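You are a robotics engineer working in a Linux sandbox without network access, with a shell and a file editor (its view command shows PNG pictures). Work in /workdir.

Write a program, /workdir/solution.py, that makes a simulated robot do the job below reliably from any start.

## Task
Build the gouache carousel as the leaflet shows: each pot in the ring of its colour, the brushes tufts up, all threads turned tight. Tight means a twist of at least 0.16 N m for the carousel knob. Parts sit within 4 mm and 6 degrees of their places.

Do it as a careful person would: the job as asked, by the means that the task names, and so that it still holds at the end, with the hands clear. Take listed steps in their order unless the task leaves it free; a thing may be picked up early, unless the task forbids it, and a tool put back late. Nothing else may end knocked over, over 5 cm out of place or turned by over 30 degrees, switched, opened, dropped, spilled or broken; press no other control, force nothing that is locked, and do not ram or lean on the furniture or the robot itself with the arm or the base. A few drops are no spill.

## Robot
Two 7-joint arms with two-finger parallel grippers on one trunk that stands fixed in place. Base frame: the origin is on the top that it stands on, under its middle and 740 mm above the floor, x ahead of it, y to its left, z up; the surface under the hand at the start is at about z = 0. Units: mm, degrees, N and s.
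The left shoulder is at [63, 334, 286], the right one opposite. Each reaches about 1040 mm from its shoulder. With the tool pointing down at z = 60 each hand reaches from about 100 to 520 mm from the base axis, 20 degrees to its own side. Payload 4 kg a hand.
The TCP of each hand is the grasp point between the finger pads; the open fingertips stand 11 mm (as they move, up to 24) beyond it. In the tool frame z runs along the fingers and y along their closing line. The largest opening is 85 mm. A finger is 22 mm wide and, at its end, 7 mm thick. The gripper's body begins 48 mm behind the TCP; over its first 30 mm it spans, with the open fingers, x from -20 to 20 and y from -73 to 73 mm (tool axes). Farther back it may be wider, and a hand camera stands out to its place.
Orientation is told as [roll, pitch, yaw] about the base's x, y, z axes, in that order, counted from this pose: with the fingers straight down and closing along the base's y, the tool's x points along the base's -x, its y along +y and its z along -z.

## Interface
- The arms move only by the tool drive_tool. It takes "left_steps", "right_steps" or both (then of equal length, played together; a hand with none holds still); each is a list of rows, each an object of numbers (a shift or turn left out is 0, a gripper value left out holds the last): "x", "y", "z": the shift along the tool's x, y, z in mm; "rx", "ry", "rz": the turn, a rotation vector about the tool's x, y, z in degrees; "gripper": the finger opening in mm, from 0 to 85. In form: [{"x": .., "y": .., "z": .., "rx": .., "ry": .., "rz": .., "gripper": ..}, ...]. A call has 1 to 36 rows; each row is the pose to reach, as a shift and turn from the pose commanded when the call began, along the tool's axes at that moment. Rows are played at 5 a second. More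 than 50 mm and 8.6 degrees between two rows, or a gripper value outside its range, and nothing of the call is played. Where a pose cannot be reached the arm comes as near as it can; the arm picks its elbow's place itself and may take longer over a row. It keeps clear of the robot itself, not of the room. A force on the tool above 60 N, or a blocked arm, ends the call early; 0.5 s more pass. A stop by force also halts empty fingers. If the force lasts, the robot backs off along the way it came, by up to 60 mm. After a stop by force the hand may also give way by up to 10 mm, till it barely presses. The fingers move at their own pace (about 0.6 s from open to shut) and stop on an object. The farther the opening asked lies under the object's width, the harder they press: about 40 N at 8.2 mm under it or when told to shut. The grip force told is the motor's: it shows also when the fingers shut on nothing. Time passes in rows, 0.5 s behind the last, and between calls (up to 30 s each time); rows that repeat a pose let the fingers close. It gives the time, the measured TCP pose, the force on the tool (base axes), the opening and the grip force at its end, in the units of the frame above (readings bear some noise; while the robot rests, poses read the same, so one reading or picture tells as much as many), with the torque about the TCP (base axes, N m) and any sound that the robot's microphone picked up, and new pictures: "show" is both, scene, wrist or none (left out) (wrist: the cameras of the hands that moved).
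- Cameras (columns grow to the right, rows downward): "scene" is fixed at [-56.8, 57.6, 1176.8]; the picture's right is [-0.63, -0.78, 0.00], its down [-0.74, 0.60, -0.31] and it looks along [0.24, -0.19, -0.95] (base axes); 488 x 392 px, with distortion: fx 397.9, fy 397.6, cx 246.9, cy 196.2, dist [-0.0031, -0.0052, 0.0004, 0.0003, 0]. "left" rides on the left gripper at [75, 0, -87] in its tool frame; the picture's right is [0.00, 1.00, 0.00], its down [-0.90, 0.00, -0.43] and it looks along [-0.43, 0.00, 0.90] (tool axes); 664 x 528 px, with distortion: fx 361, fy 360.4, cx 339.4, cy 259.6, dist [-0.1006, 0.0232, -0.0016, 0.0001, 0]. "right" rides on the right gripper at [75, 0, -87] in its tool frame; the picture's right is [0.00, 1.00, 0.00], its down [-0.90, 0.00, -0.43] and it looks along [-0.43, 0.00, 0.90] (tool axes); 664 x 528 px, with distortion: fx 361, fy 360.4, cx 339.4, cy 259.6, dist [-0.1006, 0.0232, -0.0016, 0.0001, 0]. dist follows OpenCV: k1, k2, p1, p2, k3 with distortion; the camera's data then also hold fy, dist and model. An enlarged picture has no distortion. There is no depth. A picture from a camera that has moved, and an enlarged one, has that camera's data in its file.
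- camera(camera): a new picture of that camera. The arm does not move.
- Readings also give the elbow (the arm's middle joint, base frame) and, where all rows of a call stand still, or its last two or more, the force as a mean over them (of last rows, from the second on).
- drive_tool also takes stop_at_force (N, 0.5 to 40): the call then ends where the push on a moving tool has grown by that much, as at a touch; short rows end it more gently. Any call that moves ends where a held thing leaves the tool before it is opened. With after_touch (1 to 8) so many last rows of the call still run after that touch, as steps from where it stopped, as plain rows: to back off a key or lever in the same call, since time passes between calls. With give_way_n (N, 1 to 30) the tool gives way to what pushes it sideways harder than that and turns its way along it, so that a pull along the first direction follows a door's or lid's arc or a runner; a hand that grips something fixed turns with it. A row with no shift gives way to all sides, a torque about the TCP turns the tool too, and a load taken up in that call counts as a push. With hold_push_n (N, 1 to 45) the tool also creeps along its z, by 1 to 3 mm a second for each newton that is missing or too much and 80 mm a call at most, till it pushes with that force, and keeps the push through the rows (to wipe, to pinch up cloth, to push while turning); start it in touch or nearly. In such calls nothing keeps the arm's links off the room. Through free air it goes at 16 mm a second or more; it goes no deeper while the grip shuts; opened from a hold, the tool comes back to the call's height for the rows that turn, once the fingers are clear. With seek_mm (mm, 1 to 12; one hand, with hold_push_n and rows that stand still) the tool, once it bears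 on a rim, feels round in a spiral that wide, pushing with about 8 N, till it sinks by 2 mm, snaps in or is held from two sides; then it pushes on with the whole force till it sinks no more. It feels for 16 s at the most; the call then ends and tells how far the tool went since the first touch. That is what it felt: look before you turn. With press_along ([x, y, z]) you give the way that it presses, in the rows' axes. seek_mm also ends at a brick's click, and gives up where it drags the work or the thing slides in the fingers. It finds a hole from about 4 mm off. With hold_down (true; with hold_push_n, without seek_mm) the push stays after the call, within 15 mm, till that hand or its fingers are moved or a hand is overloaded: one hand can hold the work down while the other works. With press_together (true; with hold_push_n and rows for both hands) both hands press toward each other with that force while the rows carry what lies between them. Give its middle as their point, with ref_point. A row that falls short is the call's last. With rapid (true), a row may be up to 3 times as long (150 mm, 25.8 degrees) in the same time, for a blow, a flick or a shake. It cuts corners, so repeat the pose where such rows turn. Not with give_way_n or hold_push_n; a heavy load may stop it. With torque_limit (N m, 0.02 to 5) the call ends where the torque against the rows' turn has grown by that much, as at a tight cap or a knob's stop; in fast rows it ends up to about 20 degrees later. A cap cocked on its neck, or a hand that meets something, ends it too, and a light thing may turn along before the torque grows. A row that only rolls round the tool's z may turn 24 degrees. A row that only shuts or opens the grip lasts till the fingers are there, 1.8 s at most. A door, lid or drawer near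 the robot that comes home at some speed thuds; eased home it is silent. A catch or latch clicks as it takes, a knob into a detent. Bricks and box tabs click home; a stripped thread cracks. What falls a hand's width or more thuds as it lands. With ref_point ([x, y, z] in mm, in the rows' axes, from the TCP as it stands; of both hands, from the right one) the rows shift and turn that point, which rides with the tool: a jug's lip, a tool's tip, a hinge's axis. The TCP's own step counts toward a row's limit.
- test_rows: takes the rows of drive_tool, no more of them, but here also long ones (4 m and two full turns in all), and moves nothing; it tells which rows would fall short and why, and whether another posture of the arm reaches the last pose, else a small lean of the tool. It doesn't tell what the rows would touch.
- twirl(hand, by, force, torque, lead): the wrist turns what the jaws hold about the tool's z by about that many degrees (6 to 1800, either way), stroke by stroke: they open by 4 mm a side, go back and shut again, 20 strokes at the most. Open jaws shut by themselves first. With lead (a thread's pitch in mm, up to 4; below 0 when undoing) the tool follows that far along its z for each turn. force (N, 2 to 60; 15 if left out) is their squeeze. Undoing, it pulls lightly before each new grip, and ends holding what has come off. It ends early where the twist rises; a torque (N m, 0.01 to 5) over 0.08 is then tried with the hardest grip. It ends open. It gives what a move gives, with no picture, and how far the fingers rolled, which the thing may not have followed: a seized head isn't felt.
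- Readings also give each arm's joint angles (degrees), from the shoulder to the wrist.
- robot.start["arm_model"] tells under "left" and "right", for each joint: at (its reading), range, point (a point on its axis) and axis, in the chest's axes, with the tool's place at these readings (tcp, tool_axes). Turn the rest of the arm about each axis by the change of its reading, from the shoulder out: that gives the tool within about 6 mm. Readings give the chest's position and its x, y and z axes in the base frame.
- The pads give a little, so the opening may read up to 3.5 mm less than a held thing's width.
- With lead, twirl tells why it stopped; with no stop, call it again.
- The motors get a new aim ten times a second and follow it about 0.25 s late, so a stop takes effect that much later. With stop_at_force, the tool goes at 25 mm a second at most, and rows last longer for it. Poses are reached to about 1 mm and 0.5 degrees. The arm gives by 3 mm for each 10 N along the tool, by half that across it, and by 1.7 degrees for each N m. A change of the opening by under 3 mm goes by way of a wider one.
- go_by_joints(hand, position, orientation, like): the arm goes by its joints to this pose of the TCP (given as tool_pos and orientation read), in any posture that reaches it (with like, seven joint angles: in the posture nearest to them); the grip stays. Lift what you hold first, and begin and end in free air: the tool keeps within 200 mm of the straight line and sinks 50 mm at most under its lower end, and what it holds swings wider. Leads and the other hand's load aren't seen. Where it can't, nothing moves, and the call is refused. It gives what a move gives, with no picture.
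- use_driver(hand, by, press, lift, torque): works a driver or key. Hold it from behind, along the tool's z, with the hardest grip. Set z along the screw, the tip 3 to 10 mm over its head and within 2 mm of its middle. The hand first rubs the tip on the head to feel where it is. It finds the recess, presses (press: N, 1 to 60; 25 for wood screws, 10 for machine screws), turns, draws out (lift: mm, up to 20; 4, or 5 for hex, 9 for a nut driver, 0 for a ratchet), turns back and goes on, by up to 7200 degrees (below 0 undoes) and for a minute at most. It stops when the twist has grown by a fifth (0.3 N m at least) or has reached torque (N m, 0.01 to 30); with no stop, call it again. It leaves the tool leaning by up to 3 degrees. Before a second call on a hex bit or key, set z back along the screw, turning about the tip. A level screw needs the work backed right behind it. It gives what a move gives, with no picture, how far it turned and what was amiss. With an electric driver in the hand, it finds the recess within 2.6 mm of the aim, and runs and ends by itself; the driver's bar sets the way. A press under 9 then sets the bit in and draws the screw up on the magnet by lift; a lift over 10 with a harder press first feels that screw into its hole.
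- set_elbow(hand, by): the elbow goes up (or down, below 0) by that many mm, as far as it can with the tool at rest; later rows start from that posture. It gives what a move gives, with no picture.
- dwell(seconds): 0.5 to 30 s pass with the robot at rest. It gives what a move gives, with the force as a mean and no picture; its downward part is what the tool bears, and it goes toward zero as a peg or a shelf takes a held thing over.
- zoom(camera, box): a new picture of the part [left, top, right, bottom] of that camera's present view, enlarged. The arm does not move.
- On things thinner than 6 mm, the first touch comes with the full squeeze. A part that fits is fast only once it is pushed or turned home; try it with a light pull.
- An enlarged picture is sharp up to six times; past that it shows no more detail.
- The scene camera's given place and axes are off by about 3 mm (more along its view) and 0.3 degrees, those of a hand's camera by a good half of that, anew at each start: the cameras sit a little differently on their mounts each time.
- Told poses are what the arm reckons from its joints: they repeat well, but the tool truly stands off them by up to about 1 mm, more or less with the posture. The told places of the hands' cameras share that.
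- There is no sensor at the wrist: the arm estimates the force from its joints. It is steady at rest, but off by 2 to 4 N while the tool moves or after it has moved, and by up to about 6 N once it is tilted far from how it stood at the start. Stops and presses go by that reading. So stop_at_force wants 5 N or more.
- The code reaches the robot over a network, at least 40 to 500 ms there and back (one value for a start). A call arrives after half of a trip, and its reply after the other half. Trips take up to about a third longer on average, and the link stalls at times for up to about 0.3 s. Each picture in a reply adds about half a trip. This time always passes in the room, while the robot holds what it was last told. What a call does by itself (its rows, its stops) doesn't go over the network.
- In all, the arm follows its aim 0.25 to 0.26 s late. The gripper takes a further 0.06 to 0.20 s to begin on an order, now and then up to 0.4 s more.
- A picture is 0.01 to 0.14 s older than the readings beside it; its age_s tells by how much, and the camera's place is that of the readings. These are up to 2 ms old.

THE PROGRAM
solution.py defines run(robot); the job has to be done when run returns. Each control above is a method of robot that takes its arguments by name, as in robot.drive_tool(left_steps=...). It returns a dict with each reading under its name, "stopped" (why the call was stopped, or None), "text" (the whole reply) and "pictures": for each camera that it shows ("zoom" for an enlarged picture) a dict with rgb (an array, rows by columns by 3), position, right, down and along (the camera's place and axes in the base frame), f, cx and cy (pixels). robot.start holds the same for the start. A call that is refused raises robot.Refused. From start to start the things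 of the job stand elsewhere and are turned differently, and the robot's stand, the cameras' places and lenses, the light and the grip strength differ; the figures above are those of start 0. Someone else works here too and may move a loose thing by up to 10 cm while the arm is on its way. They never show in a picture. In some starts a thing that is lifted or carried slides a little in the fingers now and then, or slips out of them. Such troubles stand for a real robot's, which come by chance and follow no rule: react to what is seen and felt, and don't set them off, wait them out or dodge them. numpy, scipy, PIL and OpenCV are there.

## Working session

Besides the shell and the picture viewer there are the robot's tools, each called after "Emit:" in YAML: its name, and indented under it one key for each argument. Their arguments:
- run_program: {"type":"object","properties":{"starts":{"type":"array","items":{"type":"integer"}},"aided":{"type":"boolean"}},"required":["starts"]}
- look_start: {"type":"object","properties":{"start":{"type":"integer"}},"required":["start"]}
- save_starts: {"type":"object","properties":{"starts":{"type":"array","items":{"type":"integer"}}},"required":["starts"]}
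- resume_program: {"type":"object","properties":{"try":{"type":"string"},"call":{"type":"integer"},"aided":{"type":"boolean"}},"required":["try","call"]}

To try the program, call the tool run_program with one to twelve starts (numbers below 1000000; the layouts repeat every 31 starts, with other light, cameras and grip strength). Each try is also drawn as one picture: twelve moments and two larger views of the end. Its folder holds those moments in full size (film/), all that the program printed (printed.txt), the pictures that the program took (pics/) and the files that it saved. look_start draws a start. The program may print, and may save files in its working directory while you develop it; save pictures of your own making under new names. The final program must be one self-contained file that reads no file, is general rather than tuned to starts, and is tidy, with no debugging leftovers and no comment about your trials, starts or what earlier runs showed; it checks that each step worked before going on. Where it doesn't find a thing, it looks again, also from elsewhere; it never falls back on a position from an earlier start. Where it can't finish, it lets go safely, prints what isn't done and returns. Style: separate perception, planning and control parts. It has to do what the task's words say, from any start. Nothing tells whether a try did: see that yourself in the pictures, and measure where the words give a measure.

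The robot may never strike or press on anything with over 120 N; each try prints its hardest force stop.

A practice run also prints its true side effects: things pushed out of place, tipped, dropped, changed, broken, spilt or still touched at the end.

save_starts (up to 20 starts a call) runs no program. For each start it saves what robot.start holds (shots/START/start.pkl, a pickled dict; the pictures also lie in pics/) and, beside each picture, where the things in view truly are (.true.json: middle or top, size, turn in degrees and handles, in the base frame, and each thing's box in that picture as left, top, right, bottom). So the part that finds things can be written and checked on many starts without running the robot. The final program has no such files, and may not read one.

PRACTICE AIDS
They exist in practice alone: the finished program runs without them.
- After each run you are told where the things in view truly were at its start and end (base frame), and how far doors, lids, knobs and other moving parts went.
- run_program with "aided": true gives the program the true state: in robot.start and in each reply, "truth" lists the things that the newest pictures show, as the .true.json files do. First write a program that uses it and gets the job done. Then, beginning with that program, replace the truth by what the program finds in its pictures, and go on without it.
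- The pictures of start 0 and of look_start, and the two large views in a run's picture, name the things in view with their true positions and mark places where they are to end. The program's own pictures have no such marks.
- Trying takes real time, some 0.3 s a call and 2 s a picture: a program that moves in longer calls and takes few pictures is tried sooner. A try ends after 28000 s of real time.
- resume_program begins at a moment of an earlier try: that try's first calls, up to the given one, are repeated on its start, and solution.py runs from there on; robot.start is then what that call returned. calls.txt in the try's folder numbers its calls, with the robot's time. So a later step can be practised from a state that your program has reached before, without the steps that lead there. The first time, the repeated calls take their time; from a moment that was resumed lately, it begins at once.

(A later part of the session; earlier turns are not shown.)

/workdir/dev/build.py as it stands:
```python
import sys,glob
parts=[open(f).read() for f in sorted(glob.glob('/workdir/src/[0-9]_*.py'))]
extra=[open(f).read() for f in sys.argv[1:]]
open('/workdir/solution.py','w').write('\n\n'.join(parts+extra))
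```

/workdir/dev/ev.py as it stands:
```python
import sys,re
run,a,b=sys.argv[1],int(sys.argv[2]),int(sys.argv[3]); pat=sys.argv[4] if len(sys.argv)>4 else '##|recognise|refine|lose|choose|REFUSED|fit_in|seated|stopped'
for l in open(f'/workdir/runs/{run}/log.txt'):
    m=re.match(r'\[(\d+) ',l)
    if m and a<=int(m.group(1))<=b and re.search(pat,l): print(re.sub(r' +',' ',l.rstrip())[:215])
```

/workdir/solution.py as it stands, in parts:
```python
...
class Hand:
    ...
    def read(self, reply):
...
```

```bash
cd /workdir && cat src/4_control.py; for d in runs/018_*; do echo == $d; cut -c1-150 $d/printed.txt | tail -14; done
```

```text
# =============================================================================
# Control
# =============================================================================

REST_AXES = np.diag([-1.0, 1.0, -1.0])


class Hand:
    """One arm with its gripper and camera: its newest readings and its moves."""

    TOUCH, PUSH, TWIST_ASKED = 6.0, 20.0, 0.3

    def __init__(self, robot, side):
        self.robot, self.side = robot, side
        self.arm = Kinematics(robot.start, side)
        self.mount = CAMERA_MOUNT
        self.load = None
        self.grip = 0.0
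        self.partner = None
        self.read(robot.start)

    def read(self, reply):
        axes = Rotation.from_euler("xyz", reply[f"{self.side}_orientation"], degrees=True).as_matrix()
        self.pose = Pose(reply[f"{self.side}_tool_pos"], axes @ REST_AXES)
        self.joints = np.array(reply[f"{self.side}_joint angles"], float)
        self.opening = float(np.clip(reply[f"{self.side}_grip_width"], 0, FULL_OPENING))
        self.squeezing = reply[f"{self.side}_grip_force"] > 5
        self.force = np.array(reply[f"{self.side}_force"], float)
        self.torque = np.array(reply[f"{self.side}_ft_torque"], float)

    @property
    def carried(self):
        """The held thing where it is now."""
        thing, hold = self.load
        return thing.at(self.pose @ hold)

    def call(self, control, **arguments):
        try:
            reply = getattr(self.robot, control)(**arguments)
        except self.robot.Refused as refusal:
            raise NoWay(f"{control} was refused: {refusal}") from refusal
        before = self.pose.p
        self.read(reply)
        self.partner.read(reply)
        if self.load is not None and self.opening < self.grip - 3:
            thing, back = self.load[0], before - self.pose.p
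            thing.last_seen, self.load = self.carried.middle + unit(back) * min(np.linalg.norm(back) / 2, 80), None
            raise Slipped(f"the {thing.name} slipped out of the fingers")
        return reply

    def drive(self, rows, **options):
        return self.call("drive_tool", **{f"{self.side}_steps": rows}, **options)

    def rows_to(self, pose, step):
        shift = self.pose.R.T @ (pose.p - self.pose.p)
        twist = Rotation.from_matrix(self.pose.R.T @ pose.R).as_rotvec(degrees=True)
        count = max(1, math.ceil(max(np.linalg.norm(shift) / step, np.linalg.norm(twist) / 7)))
        rows = [dict(zip(("x", "y", "z", "rx", "ry", "rz"), (np.r_[shift, twist] * share).tolist()))
                for share in np.linspace(0, 1, min(count, 34) + 1)[1:]]
        return rows + rows[-1:]

    def move(self, pose, step=25.0):
        """Moves the tool straight through free air."""
        stopped = self.drive(self.rows_to(pose, step))["stopped"]
        if stopped or np.linalg.norm(self.pose.p - pose.p) > 4:
            raise Trouble(f"the {self.side} hand stopped short: {stopped}")

    def feel(self, pose, step=5.0, force=TOUCH):
        """Moves the tool straight and slowly till it touches something; gives how far short it stopped."""
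        way = unit(pose.p - self.pose.p)
        self.drive(self.rows_to(pose, step), stop_at_force=force)
        return (pose.p - self.pose.p) @ way

    def hop(self, joints, pose=None):
        """One straight joint move to the posture, whose tool pose may be given exactly; if refused, in pieces."""
        pose = pose or self.arm.forward(joints)[0]
        angles = Rotation.from_matrix(pose.R @ REST_AXES.T).as_euler("xyz", degrees=True)
        try:
            stopped = self.call("go_by_joints", hand=self.side, position=pose.p.tolist(),
                                orientation=angles.tolist(), like=joints.tolist())["stopped"]
        except NoWay:
            for posture in np.linspace(self.joints, joints, 2 + int(np.abs(joints - self.joints).max() / 20))[1:-1]:
                self.move(self.arm.forward(posture)[0])
            return self.move(pose)
        if stopped:
            raise Trouble(f"the {self.side} arm stopped short: {stopped}")

    def set_opening(self, opening):
        if abs(opening - self.opening) > 1:
            self.drive([{"gripper": float(np.clip(opening, 0, FULL_OPENING))}] * 2)

    def take(self, thing, width):
        """Shuts the fingers on a thing of this width, which the hand then holds."""
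        self.drive([{"gripper": max(width - 10.0, 0.0)}] * 3)
        if not width - 5 < self.opening < width + 2.5:
            raise Trouble(f"the fingers shut to {self.opening:.0f} mm on the {thing.name}")
        self.load, self.grip = (thing, Transfers.expected_hold(thing, self.pose)), self.opening

    def let_go(self, opening):
        thing = self.load[0]
        thing.pose, self.load = self.carried.pose, None
        self.set_opening(opening)

    def twirl(self, by):
        """Turns the knob between the fingers on its thread; tells whether its twist ended that."""
        axes, wrist = self.pose.R, self.joints[6]
        reply = self.call("twirl", hand=self.side, by=by, force=20.0, torque=self.TWIST_ASKED,
                          lead=math.copysign(THREAD_PITCH, by))
        self.call("dwell", seconds=3.0)
        self.unwind(axes, wrist)
        return "twist" in (reply["stopped"] or "")

    def unwind(self, axes, wrist):
        """Rolls the tool back to the axes that it had with its last joint at this angle, the way that it came."""
        wound = (self.joints[6] - wrist) * (self.arm.forward(self.joints)[2][6] @ self.pose.axis)
        roll = azimuth(axes.T @ self.pose.R[:, 0])
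        roll += 360 * round((wound - roll) / 360)
        for share in np.linspace(1, 0, 2 + int(abs(roll) / 120))[1:]:
            self.move(Pose(self.pose.p, axes @ turn(UP, share * roll)))

    def twist(self):
        """The twist (N m) with which the knob between the fingers resists a small further turn."""
        opening, rest = self.opening, self.torque
        self.drive([{"gripper": 0.0}] * 3)
        self.drive([{"rz": 3.0}] * 3)
        twist = (rest - self.torque) @ self.pose.axis
        self.set_opening(opening)
        return twist

    def picture(self):
        return self.drive([{"z": 0.0}], show="wrist")["pictures"][self.side]


class Arms:
    """Takes the hands through the room, each arm keeping out of the other's way."""

    def __init__(self, robot, world):
        self.left, self.right = self.hands = [Hand(robot, side) for side in ("left", "right")]
        self.left.partner, self.right.partner = self.right, self.left
        self.room = Room(self.hands, world)
        self.paths = Paths(self.room)

    def make_way(self, hand, postures):
        """Moves the other arm aside if it is near any of these postures of the hand's arm."""
        other = hand.partner
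        for margin in (60.0, 30.0, Room.ARM_GAP):
            rests = self.paths.rests(other, postures, margin)
            if rests is None:
                return
            for rest in rests:
                try:
                    route = self.paths.route(other, rest)
                except NoWay:
                    continue
                for posture in route:
                    other.hop(posture)
                return
        raise NoWay(f"the {other.side} arm cannot make way")

    def travel(self, hand, pose, then=()):
        """Takes the tool to the pose, with room to go on to the further poses."""
        goal, spare = hand.arm.inverse(pose)
        if spare < 0:
            raise NoWay(f"the {hand.side} arm does not reach there")
        route = self.paths.route(hand, goal, alone=True)
        self.make_way(hand, [hand.joints, *route, *(hand.arm.inverse(further)[0] for further in then)])
        for posture in route[:-1]:
            hand.hop(posture)
        hand.hop(goal, pose)

    def lift(self, hand):
        """Takes a hand up from among the parts, letting go of whatever it pinches without knowing."""
        if hand.load is None and hand.squeezing:
            hand.set_opening(hand.opening + 10)
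        for _ in range(3):
            centres, radii = self.room.body(hand, hand.joints, hand.opening, hand.load)
            if (np.minimum(self.room.part_distance(centres), centres[:, 2]) - radii).min() < 20:
                hand.move(backed(hand.pose, 35.0), step=15.0)

    def park(self, hand, shun):
        """Takes a hand high up and away from a place."""
        for posture in self.paths.high_postures(hand)[:40]:
            if np.hypot(*(hand.arm.forward(posture)[0].p - shun)[:2]) > 240:
                with contextlib.suppress(NoWay):
                    for via in self.paths.route(hand, posture):
                        hand.hop(via)
                    return

    def look(self, hand):
        picture = hand.picture()
        return View(picture, hand.pose, hand.mount, self.room.blockers(hand))

    def look_at(self, target, distance, shun=()):
        """A view of the target by whichever empty hand gets it best."""
        for hand in self.hands:
            if hand.load is None and self.room.clearance(hand, hand.joints[None], FULL_OPENING)[0] > 5:
                hand.set_opening(FULL_OPENING)
        options = [option for hand in self.hands if hand.load is None
                   for option in self.paths.viewpoints(hand, target, distance, shun=shun)[:5]]
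        for _, hand, pose in sorted(options, key=lambda option: option[0]):
            try:
                self.travel(hand, pose)
            except NoWay:
                continue
            return self.look(hand)
        raise NoWay("no camera gets a view of that place")
== runs/018_start17
[112] DROP wheel at [472. 253. 184.]
[115] Trouble: the wheel slipped out of the fingers
[157] DROP knob at [393. -26. 137.]
[160] Trouble: the knob slipped out of the fingers
[236] DROP rinsing cup at [ 227. -129.  124.]
[239] Trouble: the rinsing cup slipped out of the fingers
[256] Trouble: the rinsing cup is not where it was
[336] DROP orange pot at [436. 125. 120.]
[339] Trouble: the orange pot slipped out of the fingers
[383] DROP gold pot at [441. 178. 122.]
[386] Trouble: the gold pot slipped out of the fingers
408 REFUSED
calls 681 t 1613.4 cpu 236
== runs/018_start27
[52] DROP bearing ring at [205. 125. 117.]
[55] Trouble: the bearing ring slipped out of the fingers
[92] Trouble: the rinsing cup is not where it was
[190] DROP knob at [452. -75. 134.]
[193] Trouble: the knob slipped out of the fingers
[306] DROP rinsing cup at [289.  41. 121.]
[309] Trouble: the rinsing cup slipped out of the fingers
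[393] DROP lemon pot at [ 121. -121.  126.]
[396] Trouble: the lemon pot slipped out of the fingers
[544] DROP black pot at [226. -36. 123.]
[547] Trouble: the black pot slipped out of the fingers
calls 688 t 1616.8 cpu 213
== runs/018_start28
[71] DROP rinsing cup at [460.  99. 124.]
[74] Trouble: the rinsing cup slipped out of the fingers
[141] DROP knob at [ 455. -186.  133.]
[144] Trouble: the knob slipped out of the fingers
[266] DROP scarlet pot at [440.  83. 150.]
[269] Trouble: the scarlet pot slipped out of the fingers
[294] DROP orange pot at [201. -24. 125.]
[297] Trouble: the orange pot slipped out of the fingers
[404] DROP cobalt pot at [344. -80. 125.]
[407] Trouble: the cobalt pot slipped out of the fingers
calls 633 t 1502.6 cpu 175
== runs/018_start30
[51] DROP bearing ring at [255.  85. 120.]
[54] Trouble: the bearing ring slipped out of the fingers
[113] DROP white pot at [222.  20. 118.]
[116] Trouble: the white pot slipped out of the fingers
[323] DROP lemon pot at [186. -16. 126.]
[326] Trouble: the lemon pot slipped out of the fingers
[387] Trouble: the cobalt pot is not where it was
[510] DROP umber pot at [212.  57. 122.]
[513] Trouble: the umber pot slipped out of the fingers
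[573] DROP green pot at [303. -72. 123.]
[576] Trouble: the green pot slipped out of the fingers
calls 678 t 1856.2 cpu 225
```

```bash
cd /workdir && for d in runs/018_*; do echo == $d; grep -E "knob resists|carousel is built|Not done|Giving up|Going on" $d/log.txt | cut -c1-150; done; cat dev/log.py
```

```text
== runs/018_start17
[225 692s] ## The knob resists with 0.32 N m and is down tight
[681 1613s] ## The carousel is built.
== runs/018_start27
[276 807s] ## The knob resists with 0.78 N m and is down tight
[688 1617s] ## The carousel is built.
== runs/018_start28
[211 671s] ## The knob resists with 0.47 N m and is down tight
[633 1503s] ## The carousel is built.
== runs/018_start30
[204 684s] ## The knob resists with 0.36 N m and is down tight
[678 1856s] ## The carousel is built.
# ---- dev logging ----
import pickle,time,traceback
np.set_printoptions(precision=2,suppress=True,linewidth=170)
_LOG=open('log.txt','w',buffering=1); _S={'n':0,'t':0,'truth':None,'cpu':time.process_time()}
_print=print
def dbg(*a): _print(f"[{_S['n']} {_S['t']:.0f}s]",*a,file=_LOG)
def print(*a):
    dbg('##',*a)
    if not str(a[0]).startswith(('   ','The ')) and _S.get('last')!=(_S['n'],a): _print(f"[{_S['n']}]",*a)
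    _S['last']=(_S['n'],a)
class _Robot:
    def __init__(s,r): s._r=r; s.start=r.start; s.Refused=r.Refused
    def __getattr__(s,name):
        f=getattr(s._r,name)
        def g(**k):
            cpu=time.process_time()-_S['cpu']; _S['n']+=1
            try: r=f(**k)
            except s.Refused as e: dbg(name,'REFUSED',e,k if name!='drive_tool' else '',_S.get('q')); _print(_S['n'],'REFUSED'); raise
            _S['cpu']=time.process_time(); _S['t']=r.get('t',_S['t'])
            _S['q']=(r.get('left_joint angles'),r.get('right_joint angles'))
            if r.get('truth'): _S['truth']=r['truth']
            side=k.get('hand') or ('left' if 'left_steps' in k else 'right')
            a={x:(f"{len(v)}x"+str({i:round(j,1) for i,j in v[-1].items() if abs(j)>0.05}) if x.endswith('steps') else v) for x,v in k.items() if x not in('position','orientation','like','hand')}
            err=''
            if f'{side}_tool_pos' in r:
                M=Pose(r[f'{side}_tool_pos'],Rotation.from_euler('xyz',r[f'{side}_orientation'],degrees=True).as_matrix()@REST_AXES); C=_S.get(side)
                if name=='go_by_joints': C=Pose(k['position'],Rotation.from_euler('xyz',k['orientation'],degrees=True).as_matrix()@REST_AXES)
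                elif name=='drive_tool' and C and not r['stopped'] and 'hold_push_n' not in k:
                    w=k[f'{side}_steps'][-1]; C=C@Pose([w.get(c,0) for c in 'xyz'],Rotation.from_rotvec([w.get('r'+c,0) for c in 'xyz'],degrees=True).as_matrix())
                else: C=M
                _S[side]=C; err=f"e{(M.p-C.p).round(1)}{_rv(M.R@C.R.T).round(1)}"
            if f'{side}_tool_pos' in r: dbg(name[:5],side[0],*[f"{x}={v}" if not x.endswith('steps') else v for x,v in a.items()],'->',r[f'{side}_tool_pos'],err,'F',r[f'{side}_force'],'Tz',r[f'{side}_ft_torque'][2],'w',r[f'{side}_grip_width'],r[f'{side}_grip_force'],r['stopped'] or '',f'cpu{cpu:.1f}' if cpu>1 else '',{x:v for x,v in r.items() if 'sound' in x or 'heard' in x} or '')
            if r.get('stopped') or name=='twirl' or 'seek_mm' in k: dbg('TEXT',' | '.join(l for l in r['text'].split('\n') if not l.startswith(('left_','right_','chest','t:'))))
            return r
        return g
_look=Arms.look
def _look2(s,hand):
    pic=hand.picture(); B=s.room.blockers(hand); W=s.room.world
    pp=lambda P: P and (P.p,P.R)
    pickle.dump(dict(pic={**pic,'rgb':cv2.imencode('.png',np.asarray(pic['rgb']))[1]},side=hand.side,tool=pp(hand.pose),mount=pp(hand.mount),blockers=B.astype(np.float32),
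        things=[(pp(t.pose),t.seat,t.last_seen) for t in W.things],table=W.table,room=(s.room.far_wall,s.room.left_wall,s.room.leaflet),
        hands=[(h.joints,pp(h.pose),h.opening,pp(h.mount),h.load and (W.things.index(h.load[0]),pp(h.load[1]))) for h in s.hands],truth=_S['truth'],arm={k:v for k,v in hand.robot.start.items() if k not in('pictures','truth')}),open(f"look{_S['n']:04d}.pkl",'wb'))
    return View(pic,hand.pose,hand.mount,B)
Arms.look=_look2
def _wrap(obj,name,fmt):
    f=getattr(obj,name) if not isinstance(obj,dict) else obj[name]
    def g(*a,**k):
        r=f(*a,**k)
        try: dbg('  ',name,fmt(r,*a,**k))
        except Exception as e: dbg('fmt',name,repr(e))
        return r
    if isinstance(obj,dict): obj[name]=g
    else: setattr(obj,name,g)
_rv=lambda R: Rotation.from_matrix(R).as_rotvec(degrees=True)
_wrap(globals(),'fit_in_hand',lambda r,v,t,h,*a,**k: f"sup {r[1]:.2f} d {r[0].p-h.p} rot {_rv(r[0].R@h.R.T)} hold {r[0].p}")
_wrap(World,'track',lambda r,W,v,*a: f"base {W.base.pose.p} "+(f"wheel yaw {azimuth(W.wheel.pose.R[:,0]):.2f} axis {np.degrees(W.wheel.pose.axis[:2])}" if W.wheel.seat else ''))
_wrap(World,'refine',lambda r,W,v,t,**k: f"{t.pose.p} truth {[x['centre'] for x in _S['truth'] or [] if np.linalg.norm(x['centre']-t.middle)<20]} mid {t.middle}")
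_wrap(Scout,'calibrate',lambda r,s,h: f"{h.side} {(CAMERA_MOUNT.inverse()@h.mount).p} {_rv((CAMERA_MOUNT.inverse()@h.mount).R)} base {s.world.base.pose.p}")
_wrap(Transfers,'choose',lambda r,*a: f"cost {r.cost:.0f} lean {angle_between(r.pick.axis,-UP):.0f}/{angle_between(r.place.axis,-UP):.0f} opening {r.opening}")
_wrap(World,'recognise',lambda r,W,c,t,p: f"{t.name} n{len(c)} at {p} -> mid {t.at(r[0]).middle} axis {r[0].axis} merit {r[1]:.2f} lead {r[2]:.2f} truth {[(x['name'],x['centre']) for x in _S['truth'] or [] if np.linalg.norm(x['centre']-t.at(r[0]).middle)<20]}")
def _seated(r,W,view,thing):
    guess=thing.at(thing.pose); pl=3. if thing.kind=='brush' else 1.; sup=fit([view], guess, [0.7*pl, 0.7*pl, 3, pl, pl, 0], others=W.known(but=thing), reaches=(2+pl,1+pl, 2, 1.2, 0.8))
    return f"{thing.name} {r} sup {sup:.2f} d {guess.pose.p-thing.pose.p}"
_wrap(World,'looks_seated',_seated)
_wrap(Hand,'twist',lambda r,h: f"{r:.3f}")
_lose=Thing.lose
def _lose2(t):
    if t.pose is not None: dbg('   lose',t.name,t.middle,traceback.extract_stack()[-2].name)
    _lose(t)
Thing.lose=_lose2
_run=run
def run(robot):
    try: _run(_Robot(robot))
    except Exception: dbg(traceback.format_exc()); _print(traceback.format_exc()[-900:])
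    _print('calls',_S['n'],'t',_S['t'],'cpu',round(time.process_time()))
```

View /workdir/runs/018_start17/film.png

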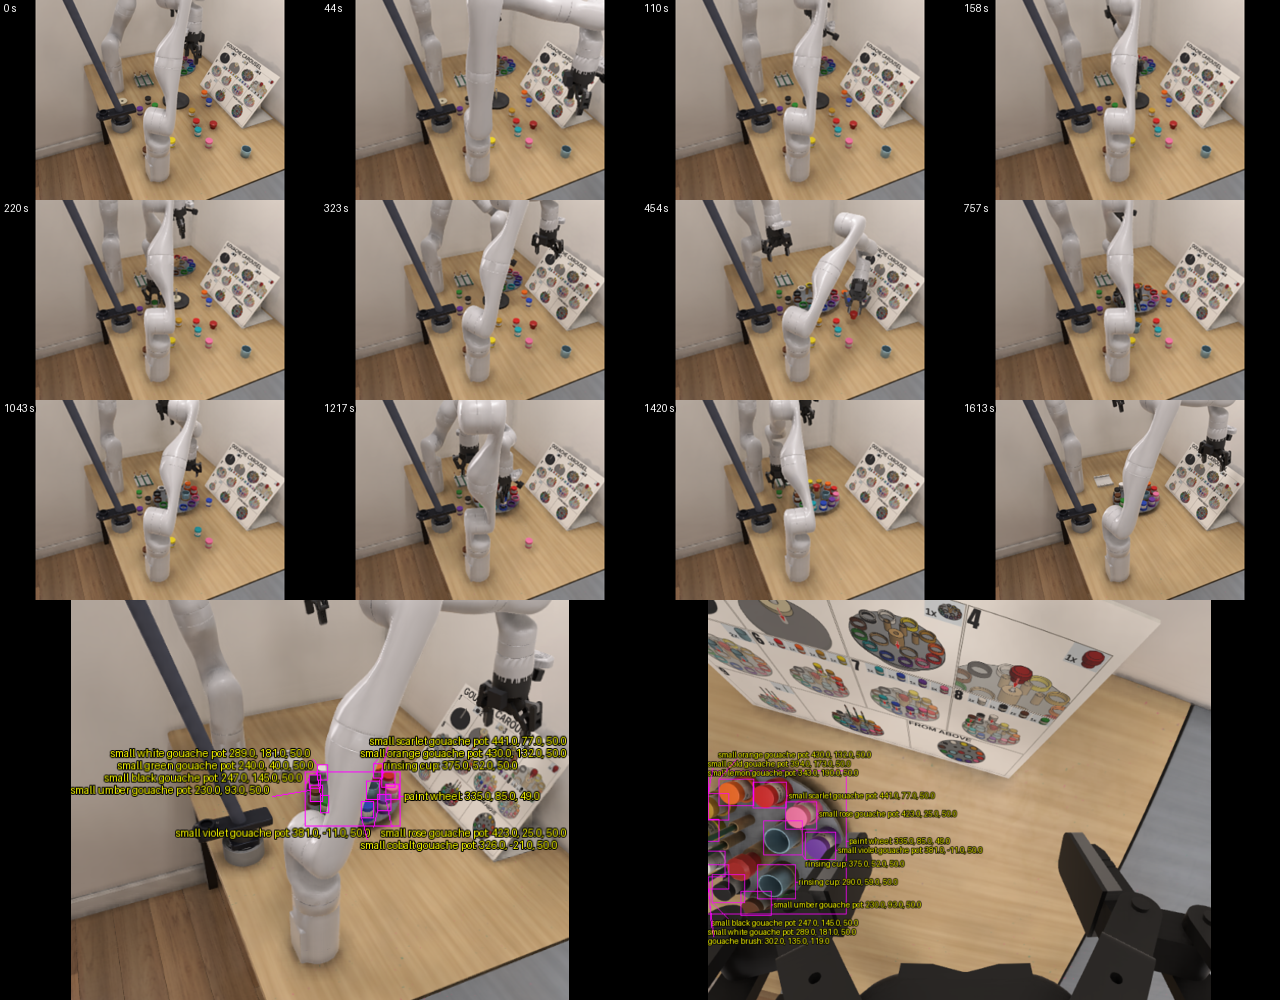

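```bash
cd /workdir && sed -i 's/^_P=dict(.*$/_P=dict(pot=0.02,cup=0.1,brush=0.7,knob=0.1,bearing=0.1,wheel=0.6); _MAX=5/; s/^_SALT=0/_SALT=7/' dev/chaos.py && grep -n "_P=\|_SALT=" dev/chaos.py && python3 dev/build.py dev/log.py dev/chaos.py && python3 -c "import ast;ast.parse(open('solution.py').read())"
```

```text
4:_P=dict(pot=0.02,cup=0.1,brush=0.7,knob=0.1,bearing=0.1,wheel=0.6); _MAX=5
20:_SALT=7
```

Emit:
run_program:
  starts: [2,9,14,19]
  aided: true

```text
start 2: the program ran to its end; ended at 1491 s after 649 calls; force stops 0; side effects: none; picture: runs/019_start2/film.png
truly, at the start (base frame, mm): bearing ring middle [51.0, 194.0, 5.0], turned -141.0 degrees; paint wheel middle [527.0, 303.0, 25.0], turned 129.0 degrees; small lemon gouache pot middle [241.0, -343.0, 20.0], turned 44.0 degrees; small gold gouache pot middle [173.0, 12.0, 20.0], turned 104.0 degrees; small orange gouache pot middle [456.0, 49.0, 20.0], turned -139.0 degrees; small scarlet gouache pot middle [495.0, -134.0, 20.0], turned -118.0 degrees; small rose gouache pot middle [440.0, -463.0, 20.0], turned -96.0 degrees; small violet gouache pot middle [219.0, -432.0, 20.0], turned 50.0 degrees; small cobalt gouache pot middle [520.0, -427.0, 20.0], turned 73.0 degrees; small turquoise gouache pot middle [62.0, -214.0, 20.0], turned -84.0 degrees; small green gouache pot middle [347.0, -352.0, 20.0], turned 146.0 degrees; small umber gouache pot middle [470.0, -48.0, 20.0], turned -77.0 degrees; small black gouache pot middle [160.0, -234.0, 20.0], turned -98.0 degrees; small white gouache pot middle [170.0, -170.0, 20.0], turned -15.0 degrees; rinsing cup middle [146.0, -68.0, 20.0], turned -79.0 degrees; rinsing cup middle [126.0, -423.0, 20.0], turned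 158.0 degrees
truly, at the end (base frame, mm): paint wheel middle [335.0, -15.0, 49.0], turned -2.0 degrees; small lemon gouache pot middle [340.0, 90.0, 50.0], turned 76.0 degrees; small gold gouache pot middle [393.0, 74.0, 50.0], turned 84.0 degrees; small orange gouache pot middle [430.0, 34.0, 50.0], turned -140.0 degrees; small scarlet gouache pot middle [442.0, -20.0, 50.0], turned -120.0 degrees; small rose gouache pot middle [425.0, -73.0, 50.0], turned -58.0 degrees; small violet gouache pot middle [385.0, -109.0, 50.0], turned 120.0 degrees; small cobalt gouache pot middle [331.0, -121.0, 50.0], turned 114.0 degrees; small turquoise gouache pot middle [278.0, -105.0, 50.0], turned 177.0 degrees; small green gouache pot middle [242.0, -64.0, 50.0], turned -144.0 degrees; small umber gouache pot middle [230.0, -11.0, 50.0], turned -46.0 degrees; small black gouache pot middle [246.0, 41.0, 50.0], turned -98.0 degrees; small white gouache pot middle [286.0, 79.0, 50.0], turned 15.0 degrees; rinsing cup middle [376.0, -47.0, 50.0], turned -50.0 degrees; rinsing cup middle [292.0, -43.0, 50.0], turned 27.0 degrees; gouache brush middle [300.0, 31.0, 119.0], turned -169.0 degrees
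[107] DROP wheel at [529. 303. 155.]
[110] Trouble: the wheel slipped out of the fingers
[155] DROP knob at [374. -86. 134.]
[158] Trouble: the knob slipped out of the fingers
[201] Trouble: the knob is not where it was
[582] DROP brush at [299.  31. 186.]
[588] Trouble: the left hand stopped short: None
[589] Trouble: the left hand stopped short: None
[609] Trouble: the brush is not where it was
calls 649 t 1490.5 cpu 182

start 9: the program ran to its end; ended at 1572 s after 605 calls; force stops 0; side effects: none; picture: runs/019_start9/film.png
truly, at the start (base frame, mm): bearing ring middle [64.0, 177.0, 5.0], turned 142.0 degrees; paint wheel middle [522.0, 268.0, 25.0], turned -81.0 degrees; small lemon gouache pot middle [73.0, -78.0, 20.0], turned 74.0 degrees; small gold gouache pot middle [422.0, -378.0, 20.0], turned -107.0 degrees; small orange gouache pot middle [464.0, -119.0, 20.0], turned -162.0 degrees; small scarlet gouache pot middle [326.0, -517.0, 20.0], turned 133.0 degrees; small rose gouache pot middle [434.0, -466.0, 20.0], turned -18.0 degrees; small violet gouache pot middle [314.0, -192.0, 20.0], turned -175.0 degrees; small cobalt gouache pot middle [215.0, -139.0, 20.0], turned 160.0 degrees; small turquoise gouache pot middle [408.0, -293.0, 20.0], turned -101.0 degrees; small green gouache pot middle [95.0, -135.0, 20.0], turned 172.0 degrees; small umber gouache pot middle [316.0, -379.0, 20.0], turned -130.0 degrees; small black gouache pot middle [205.0, -213.0, 20.0], turned 125.0 degrees; small white gouache pot middle [160.0, 15.0, 20.0], turned -113.0 degrees; rinsing cup middle [460.0, -44.0, 20.0], turned 87.0 degrees; rinsing cup middle [496.0, -375.0, 20.0], turned -95.0 degrees
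truly, at the end (base frame, mm): paint wheel middle [335.0, -15.0, 49.0], turned -6.0 degrees; small lemon gouache pot middle [346.0, 91.0, 50.0], turned 126.0 degrees; small gold gouache pot middle [398.0, 72.0, 50.0], turned -37.0 degrees; small orange gouache pot middle [433.0, 28.0, 50.0], turned -152.0 degrees; small scarlet gouache pot middle [442.0, -26.0, 50.0], turned -156.0 degrees; small rose gouache pot middle [421.0, -77.0, 50.0], turned 12.0 degrees; small violet gouache pot middle [378.0, -112.0, 50.0], turned -156.0 degrees; small cobalt gouache pot middle [325.0, -120.0, 50.0], turned -159.0 degrees; small turquoise gouache pot middle [273.0, -100.0, 50.0], turned -60.0 degrees; small green gouache pot middle [239.0, -58.0, 50.0], turned -138.0 degrees; small umber gouache pot middle [230.0, -3.0, 50.0], turned -59.0 degrees; small black gouache pot middle [250.0, 48.0, 50.0], turned 124.0 degrees; small white gouache pot middle [293.0, 82.0, 50.0], turned -93.0 degrees; rinsing cup middle [374.0, -49.0, 50.0], turned 86.0 degrees; rinsing cup middle [290.0, -39.0, 50.0], turned -25.0 degrees; gouache brush middle [303.0, 33.0, 119.0], turned -174.0 degrees
[84] Trouble: the wheel is not where it was
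[106] DROP wheel at [443. 169. 131.]
[109] Trouble: the wheel slipped out of the fingers
[205] DROP rinsing cup at [ 403. -149.  125.]
[208] Trouble: the rinsing cup slipped out of the fingers
[561] DROP brush at [322. 149. 196.]
[564] Trouble: the brush slipped out of the fingers
calls 605 t 1572.1 cpu 182

start 14: the program ran to its end; ended at 428 s after 142 calls; force stops 0; side effects: none; picture: runs/019_start14/film.png
truly, at the start (base frame, mm): bearing ring middle [27.0, 233.0, 5.0], turned -21.0 degrees; paint wheel middle [525.0, 451.0, 25.0], turned -15.0 degrees; small lemon gouache pot middle [389.0, -118.0, 20.0], turned 18.0 degrees; small gold gouache pot middle [458.0, -250.0, 20.0], turned -47.0 degrees; small orange gouache pot middle [184.0, 169.0, 20.0], turned 175.0 degrees; small scarlet gouache pot middle [281.0, -117.0, 20.0], turned 100.0 degrees; small rose gouache pot middle [250.0, -402.0, 20.0], turned -71.0 degrees; small violet gouache pot middle [102.0, 79.0, 20.0], turned -56.0 degrees; small cobalt gouache pot middle [186.0, -354.0, 20.0], turned 121.0 degrees; small turquoise gouache pot middle [459.0, 61.0, 20.0], turned 7.0 degrees; small green gouache pot middle [112.0, -27.0, 20.0], turned -123.0 degrees; small umber gouache pot middle [174.0, -21.0, 20.0], turned -90.0 degrees; small black gouache pot middle [558.0, -302.0, 20.0], turned 109.0 degrees; small white gouache pot middle [495.0, -395.0, 20.0], turned 80.0 degrees; rinsing cup middle [327.0, -54.0, 20.0], turned -85.0 degrees; rinsing cup middle [196.0, -210.0, 20.0], turned -105.0 degrees
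truly, at the end (base frame, mm): bearing ring middle [335.0, 85.0, 19.0], turned -90.0 degrees; paint wheel middle [414.0, 143.0, 73.0], turned -4.0 degrees; small lemon gouache pot middle [389.0, -118.0, 20.0], turned 18.0 degrees; small gold gouache pot middle [458.0, -250.0, 20.0], turned -47.0 degrees; small orange gouache pot middle [184.0, 169.0, 20.0], turned 175.0 degrees; small scarlet gouache pot middle [281.0, -117.0, 20.0], turned 100.0 degrees; small rose gouache pot middle [250.0, -402.0, 20.0], turned -71.0 degrees; small violet gouache pot middle [102.0, 79.0, 20.0], turned -56.0 degrees; small cobalt gouache pot middle [186.0, -354.0, 20.0], turned 121.0 degrees; small turquoise gouache pot middle [412.0, 282.0, 20.0], turned 31.0 degrees; small green gouache pot middle [112.0, -27.0, 20.0], turned -123.0 degrees; small umber gouache pot middle [174.0, -21.0, 20.0], turned -90.0 degrees; small black gouache pot middle [558.0, -302.0, 20.0], turned 109.0 degrees; small white gouache pot middle [495.0, -395.0, 20.0], turned 80.0 degrees; rinsing cup middle [372.0, -162.0, 20.0], turned -80.0 degrees; rinsing cup middle [196.0, -210.0, 20.0], turned -105.0 degrees
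[72] DROP rinsing cup at [ 355. -159.   97.]
[75] Trouble: the rinsing cup slipped out of the fingers
[116] DROP wheel at [389. 121. 224.]
[119] Trouble: the wheel slipped out of the fingers
[140] Giving up: there is no way to bring the wheel to its place
[142] Not done: the wheel is not in its place; the knob is not in its place; the rinsing cup is not in its place; the rinsing cup is not in its place; the scarlet pot is not in its place; the orange pot is not in its place; the gold pot is not in its place; the lemon pot is not in its place; the turquoise pot is not in its place; the cobalt pot is not in its place; the violet pot is not in its place; the rose pot is not in its place; the white pot is not in its place; the black pot is not in its place; the umber pot is not in its place; the green pot is not in its place; the brush is not in its place; the brush is not in its place; the brush is not in its place; the knob is not tight
calls 142 t 428.2 cpu 170

start 19: the program ran to its end; ended at 1398 s after 646 calls; force stops 0; side effects: none; picture: runs/019_start19/film.png
truly, at the start (base frame, mm): bearing ring middle [214.0, 229.0, 5.0], turned 40.0 degrees; paint wheel middle [515.0, 412.0, 25.0], turned 47.0 degrees; small lemon gouache pot middle [292.0, -288.0, 20.0], turned 3.0 degrees; small gold gouache pot middle [170.0, -404.0, 20.0], turned -161.0 degrees; small orange gouache pot middle [470.0, -122.0, 20.0], turned -109.0 degrees; small scarlet gouache pot middle [135.0, -228.0, 20.0], turned 130.0 degrees; small rose gouache pot middle [456.0, -60.0, 20.0], turned 114.0 degrees; small violet gouache pot middle [202.0, 59.0, 20.0], turned -104.0 degrees; small cobalt gouache pot middle [372.0, -31.0, 20.0], turned 94.0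 degrees; small turquoise gouache pot middle [358.0, -280.0, 20.0], turned -119.0 degrees; small green gouache pot middle [301.0, -63.0, 20.0], turned 94.0 degrees; small umber gouache pot middle [483.0, 104.0, 20.0], turned -112.0 degrees; small black gouache pot middle [553.0, -305.0, 20.0], turned 137.0 degrees; small white gouache pot middle [159.0, -66.0, 20.0], turned -68.0 degrees; rinsing cup middle [230.0, -336.0, 20.0], turned -121.0 degrees; rinsing cup middle [485.0, -241.0, 20.0], turned -1.0 degrees
truly, at the end (base frame, mm): paint wheel middle [335.0, 85.0, 49.0], turned -5.0 degrees; small lemon gouache pot middle [344.0, 191.0, 50.0], turned 49.0 degrees; small gold gouache pot middle [396.0, 172.0, 50.0], turned -113.0 degrees; small orange gouache pot middle [432.0, 129.0, 50.0], turned -91.0 degrees; small scarlet gouache pot middle [442.0, 75.0, 50.0], turned 99.0 degrees; small rose gouache pot middle [423.0, 24.0, 50.0], turned 102.0 degrees; small violet gouache pot middle [381.0, -12.0, 50.0], turned -86.0 degrees; small cobalt gouache pot middle [326.0, -21.0, 50.0], turned 92.0 degrees; small turquoise gouache pot middle [274.0, -1.0, 50.0], turned -70.0 degrees; small green gouache pot middle [240.0, 41.0, 50.0], turned 123.0 degrees; small umber gouache pot middle [230.0, 95.0, 50.0], turned -84.0 degrees; small black gouache pot middle [249.0, 147.0, 50.0], turned 114.0 degrees; small white gouache pot middle [291.0, 181.0, 50.0], turned -80.0 degrees; rinsing cup middle [375.0, 51.0, 50.0], turned -85.0 degrees; rinsing cup middle [291.0, 59.0, 50.0], turned 6.0 degrees; gouache brush middle [376.0, 126.0, 119.0], turned -122.0 degrees
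[46] Trouble: the bearing ring is not where it was
[305] Trouble: the gold pot slipped out of the fingers
[557] DROP brush at [225. 392. 125.]
[560] Trouble: the brush slipped out of the fingers
[584] DROP brush at [224. 373. 129.]
[587] Trouble: the brush slipped out of the fingers
calls 646 t 1397.7 cpu 143
```

```bash
cd /workdir && cat dev/f.sh; dev/f.sh 019_start14 112 142 "" 220 | head -70; cat dev/v.py; ls runs/019_start14/look01*
```

```text
#!/bin/bash
python3 /workdir/dev/ev.py $1 $2 $3 "${4:-##|recognise|refine|lose|choose|REFUSED|fit_in|seated|stopped}" | sed -e 's/ e\[[^]]*\]\[[^]]*\]//' -e "s/{[^}]*}//" -e 's/stop_at_force=6.0//' -e 's/stopped in row.*/STOP/' | grep -v "TEXT [lr]" | cut -c1-${5:-160}
[112 265s] lose wheel [525.86 451.19 25. ] pick
[116 274s] ## DROP wheel at [389. 121. 224.]
[119 278s] ## Trouble: the wheel slipped out of the fingers
[124 287s] recognise wheel n1 at [515.7 100.36 18.05] -> mid [412.1 128.33 65.89] axis [0.32 0.06 0.95] merit 0.48 lead 0.23 truth [('paint wheel', [414.0, 143.0, 73.0])]
[126 295s] recognise wheel n1 at [335.19 84.15 49.12] -> mid [412.56 143.54 71.84] axis [0.29 0.28 0.92] merit 0.71 lead 0.57 truth [('paint wheel', [414.0, 143.0, 73.0])]
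[128 304s] recognise wheel n2 at [412.56 143.54 71.84] -> mid [414.35 142.15 72.71] axis [0.29 0.27 0.92] merit 1.10 lead 0.92 truth [('paint wheel', [414.0, 143.0, 73.0])]
[130 318s] recognise wheel n3 at [414.35 142.15 72.71] -> mid [414.8 142.07 73.12] axis [0.29 0.27 0.92] merit 0.92 lead 0.68 truth [('paint wheel', [414.0, 143.0, 73.0])]
[130 318s] lose wheel [414.8 142.07 73.12] install
[134 356s] recognise wheel n1 at [372.47 199.3 19.42] -> mid [413.55 140.77 70.05] axis [0.24 0.27 0.93] merit 0.83 lead 0.57 truth [('paint wheel', [414.0, 143.0, 73.0])]
[137 368s] recognise wheel n2 at [413.55 140.77 70.05] -> mid [414.21 142.58 72.97] axis [0.28 0.27 0.92] merit 1.08 lead 0.95 truth [('paint wheel', [414.0, 143.0, 73.0])]
[140 390s] recognise wheel n3 at [414.21 142.58 72.97] -> mid [414.26 142.37 72.74] axis [0.28 0.27 0.92] merit 1.03 lead 0.98 truth [('paint wheel', [414.0, 143.0, 73.0])]
[140 390s] ## Giving up: there is no way to bring the wheel to its place
[142 428s] ## Not done: the wheel is not in its place; the knob is not in its place; the rinsing cup is not in its place; the rinsing cup is not in its place; the scarlet pot is not in its place; the orange pot is n
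exec(open('/workdir/dev/load.py').read())
# v.py cols scale run:n ... (overlay of known things; suffix r = raw)
ims=[]
for a in sys.argv[3:]:
    run,ns=a.split(':')
    for n in ns.split(','):
        raw=n.endswith('r'); k=int(n.rstrip('r')); k=min(x for x in looks(run) if x>=k); v,W,A,h,tr=lk(run,k); sc=float(sys.argv[2])
        T=[t for t in W.known()+([h.carried] if h.load else []) if t.kind in CIRCLES]
        im=cv2.resize(v.raw,None,fx=sc,fy=sc,interpolation=cv2.INTER_AREA if sc<1 else cv2.INTER_CUBIC) if raw else overlay(v,T,T,sc)
        cv2.putText(im,f'{run[4:]} {k}',(4,14),0,.5,(255,255,0),1); ims.append(im)
save('x',ims,int(sys.argv[1]))
runs/019_start14/look0105.pkl
runs/019_start14/look0108.pkl
runs/019_start14/look0110.pkl
runs/019_start14/look0122.pkl
runs/019_start14/look0124.pkl
runs/019_start14/look0126.pkl
runs/019_start14/look0128.pkl
runs/019_start14/look0130.pkl
runs/019_start14/look0132.pkl
runs/019_start14/look0134.pkl
runs/019_start14/look0137.pkl
runs/019_start14/look0140.pkl
```

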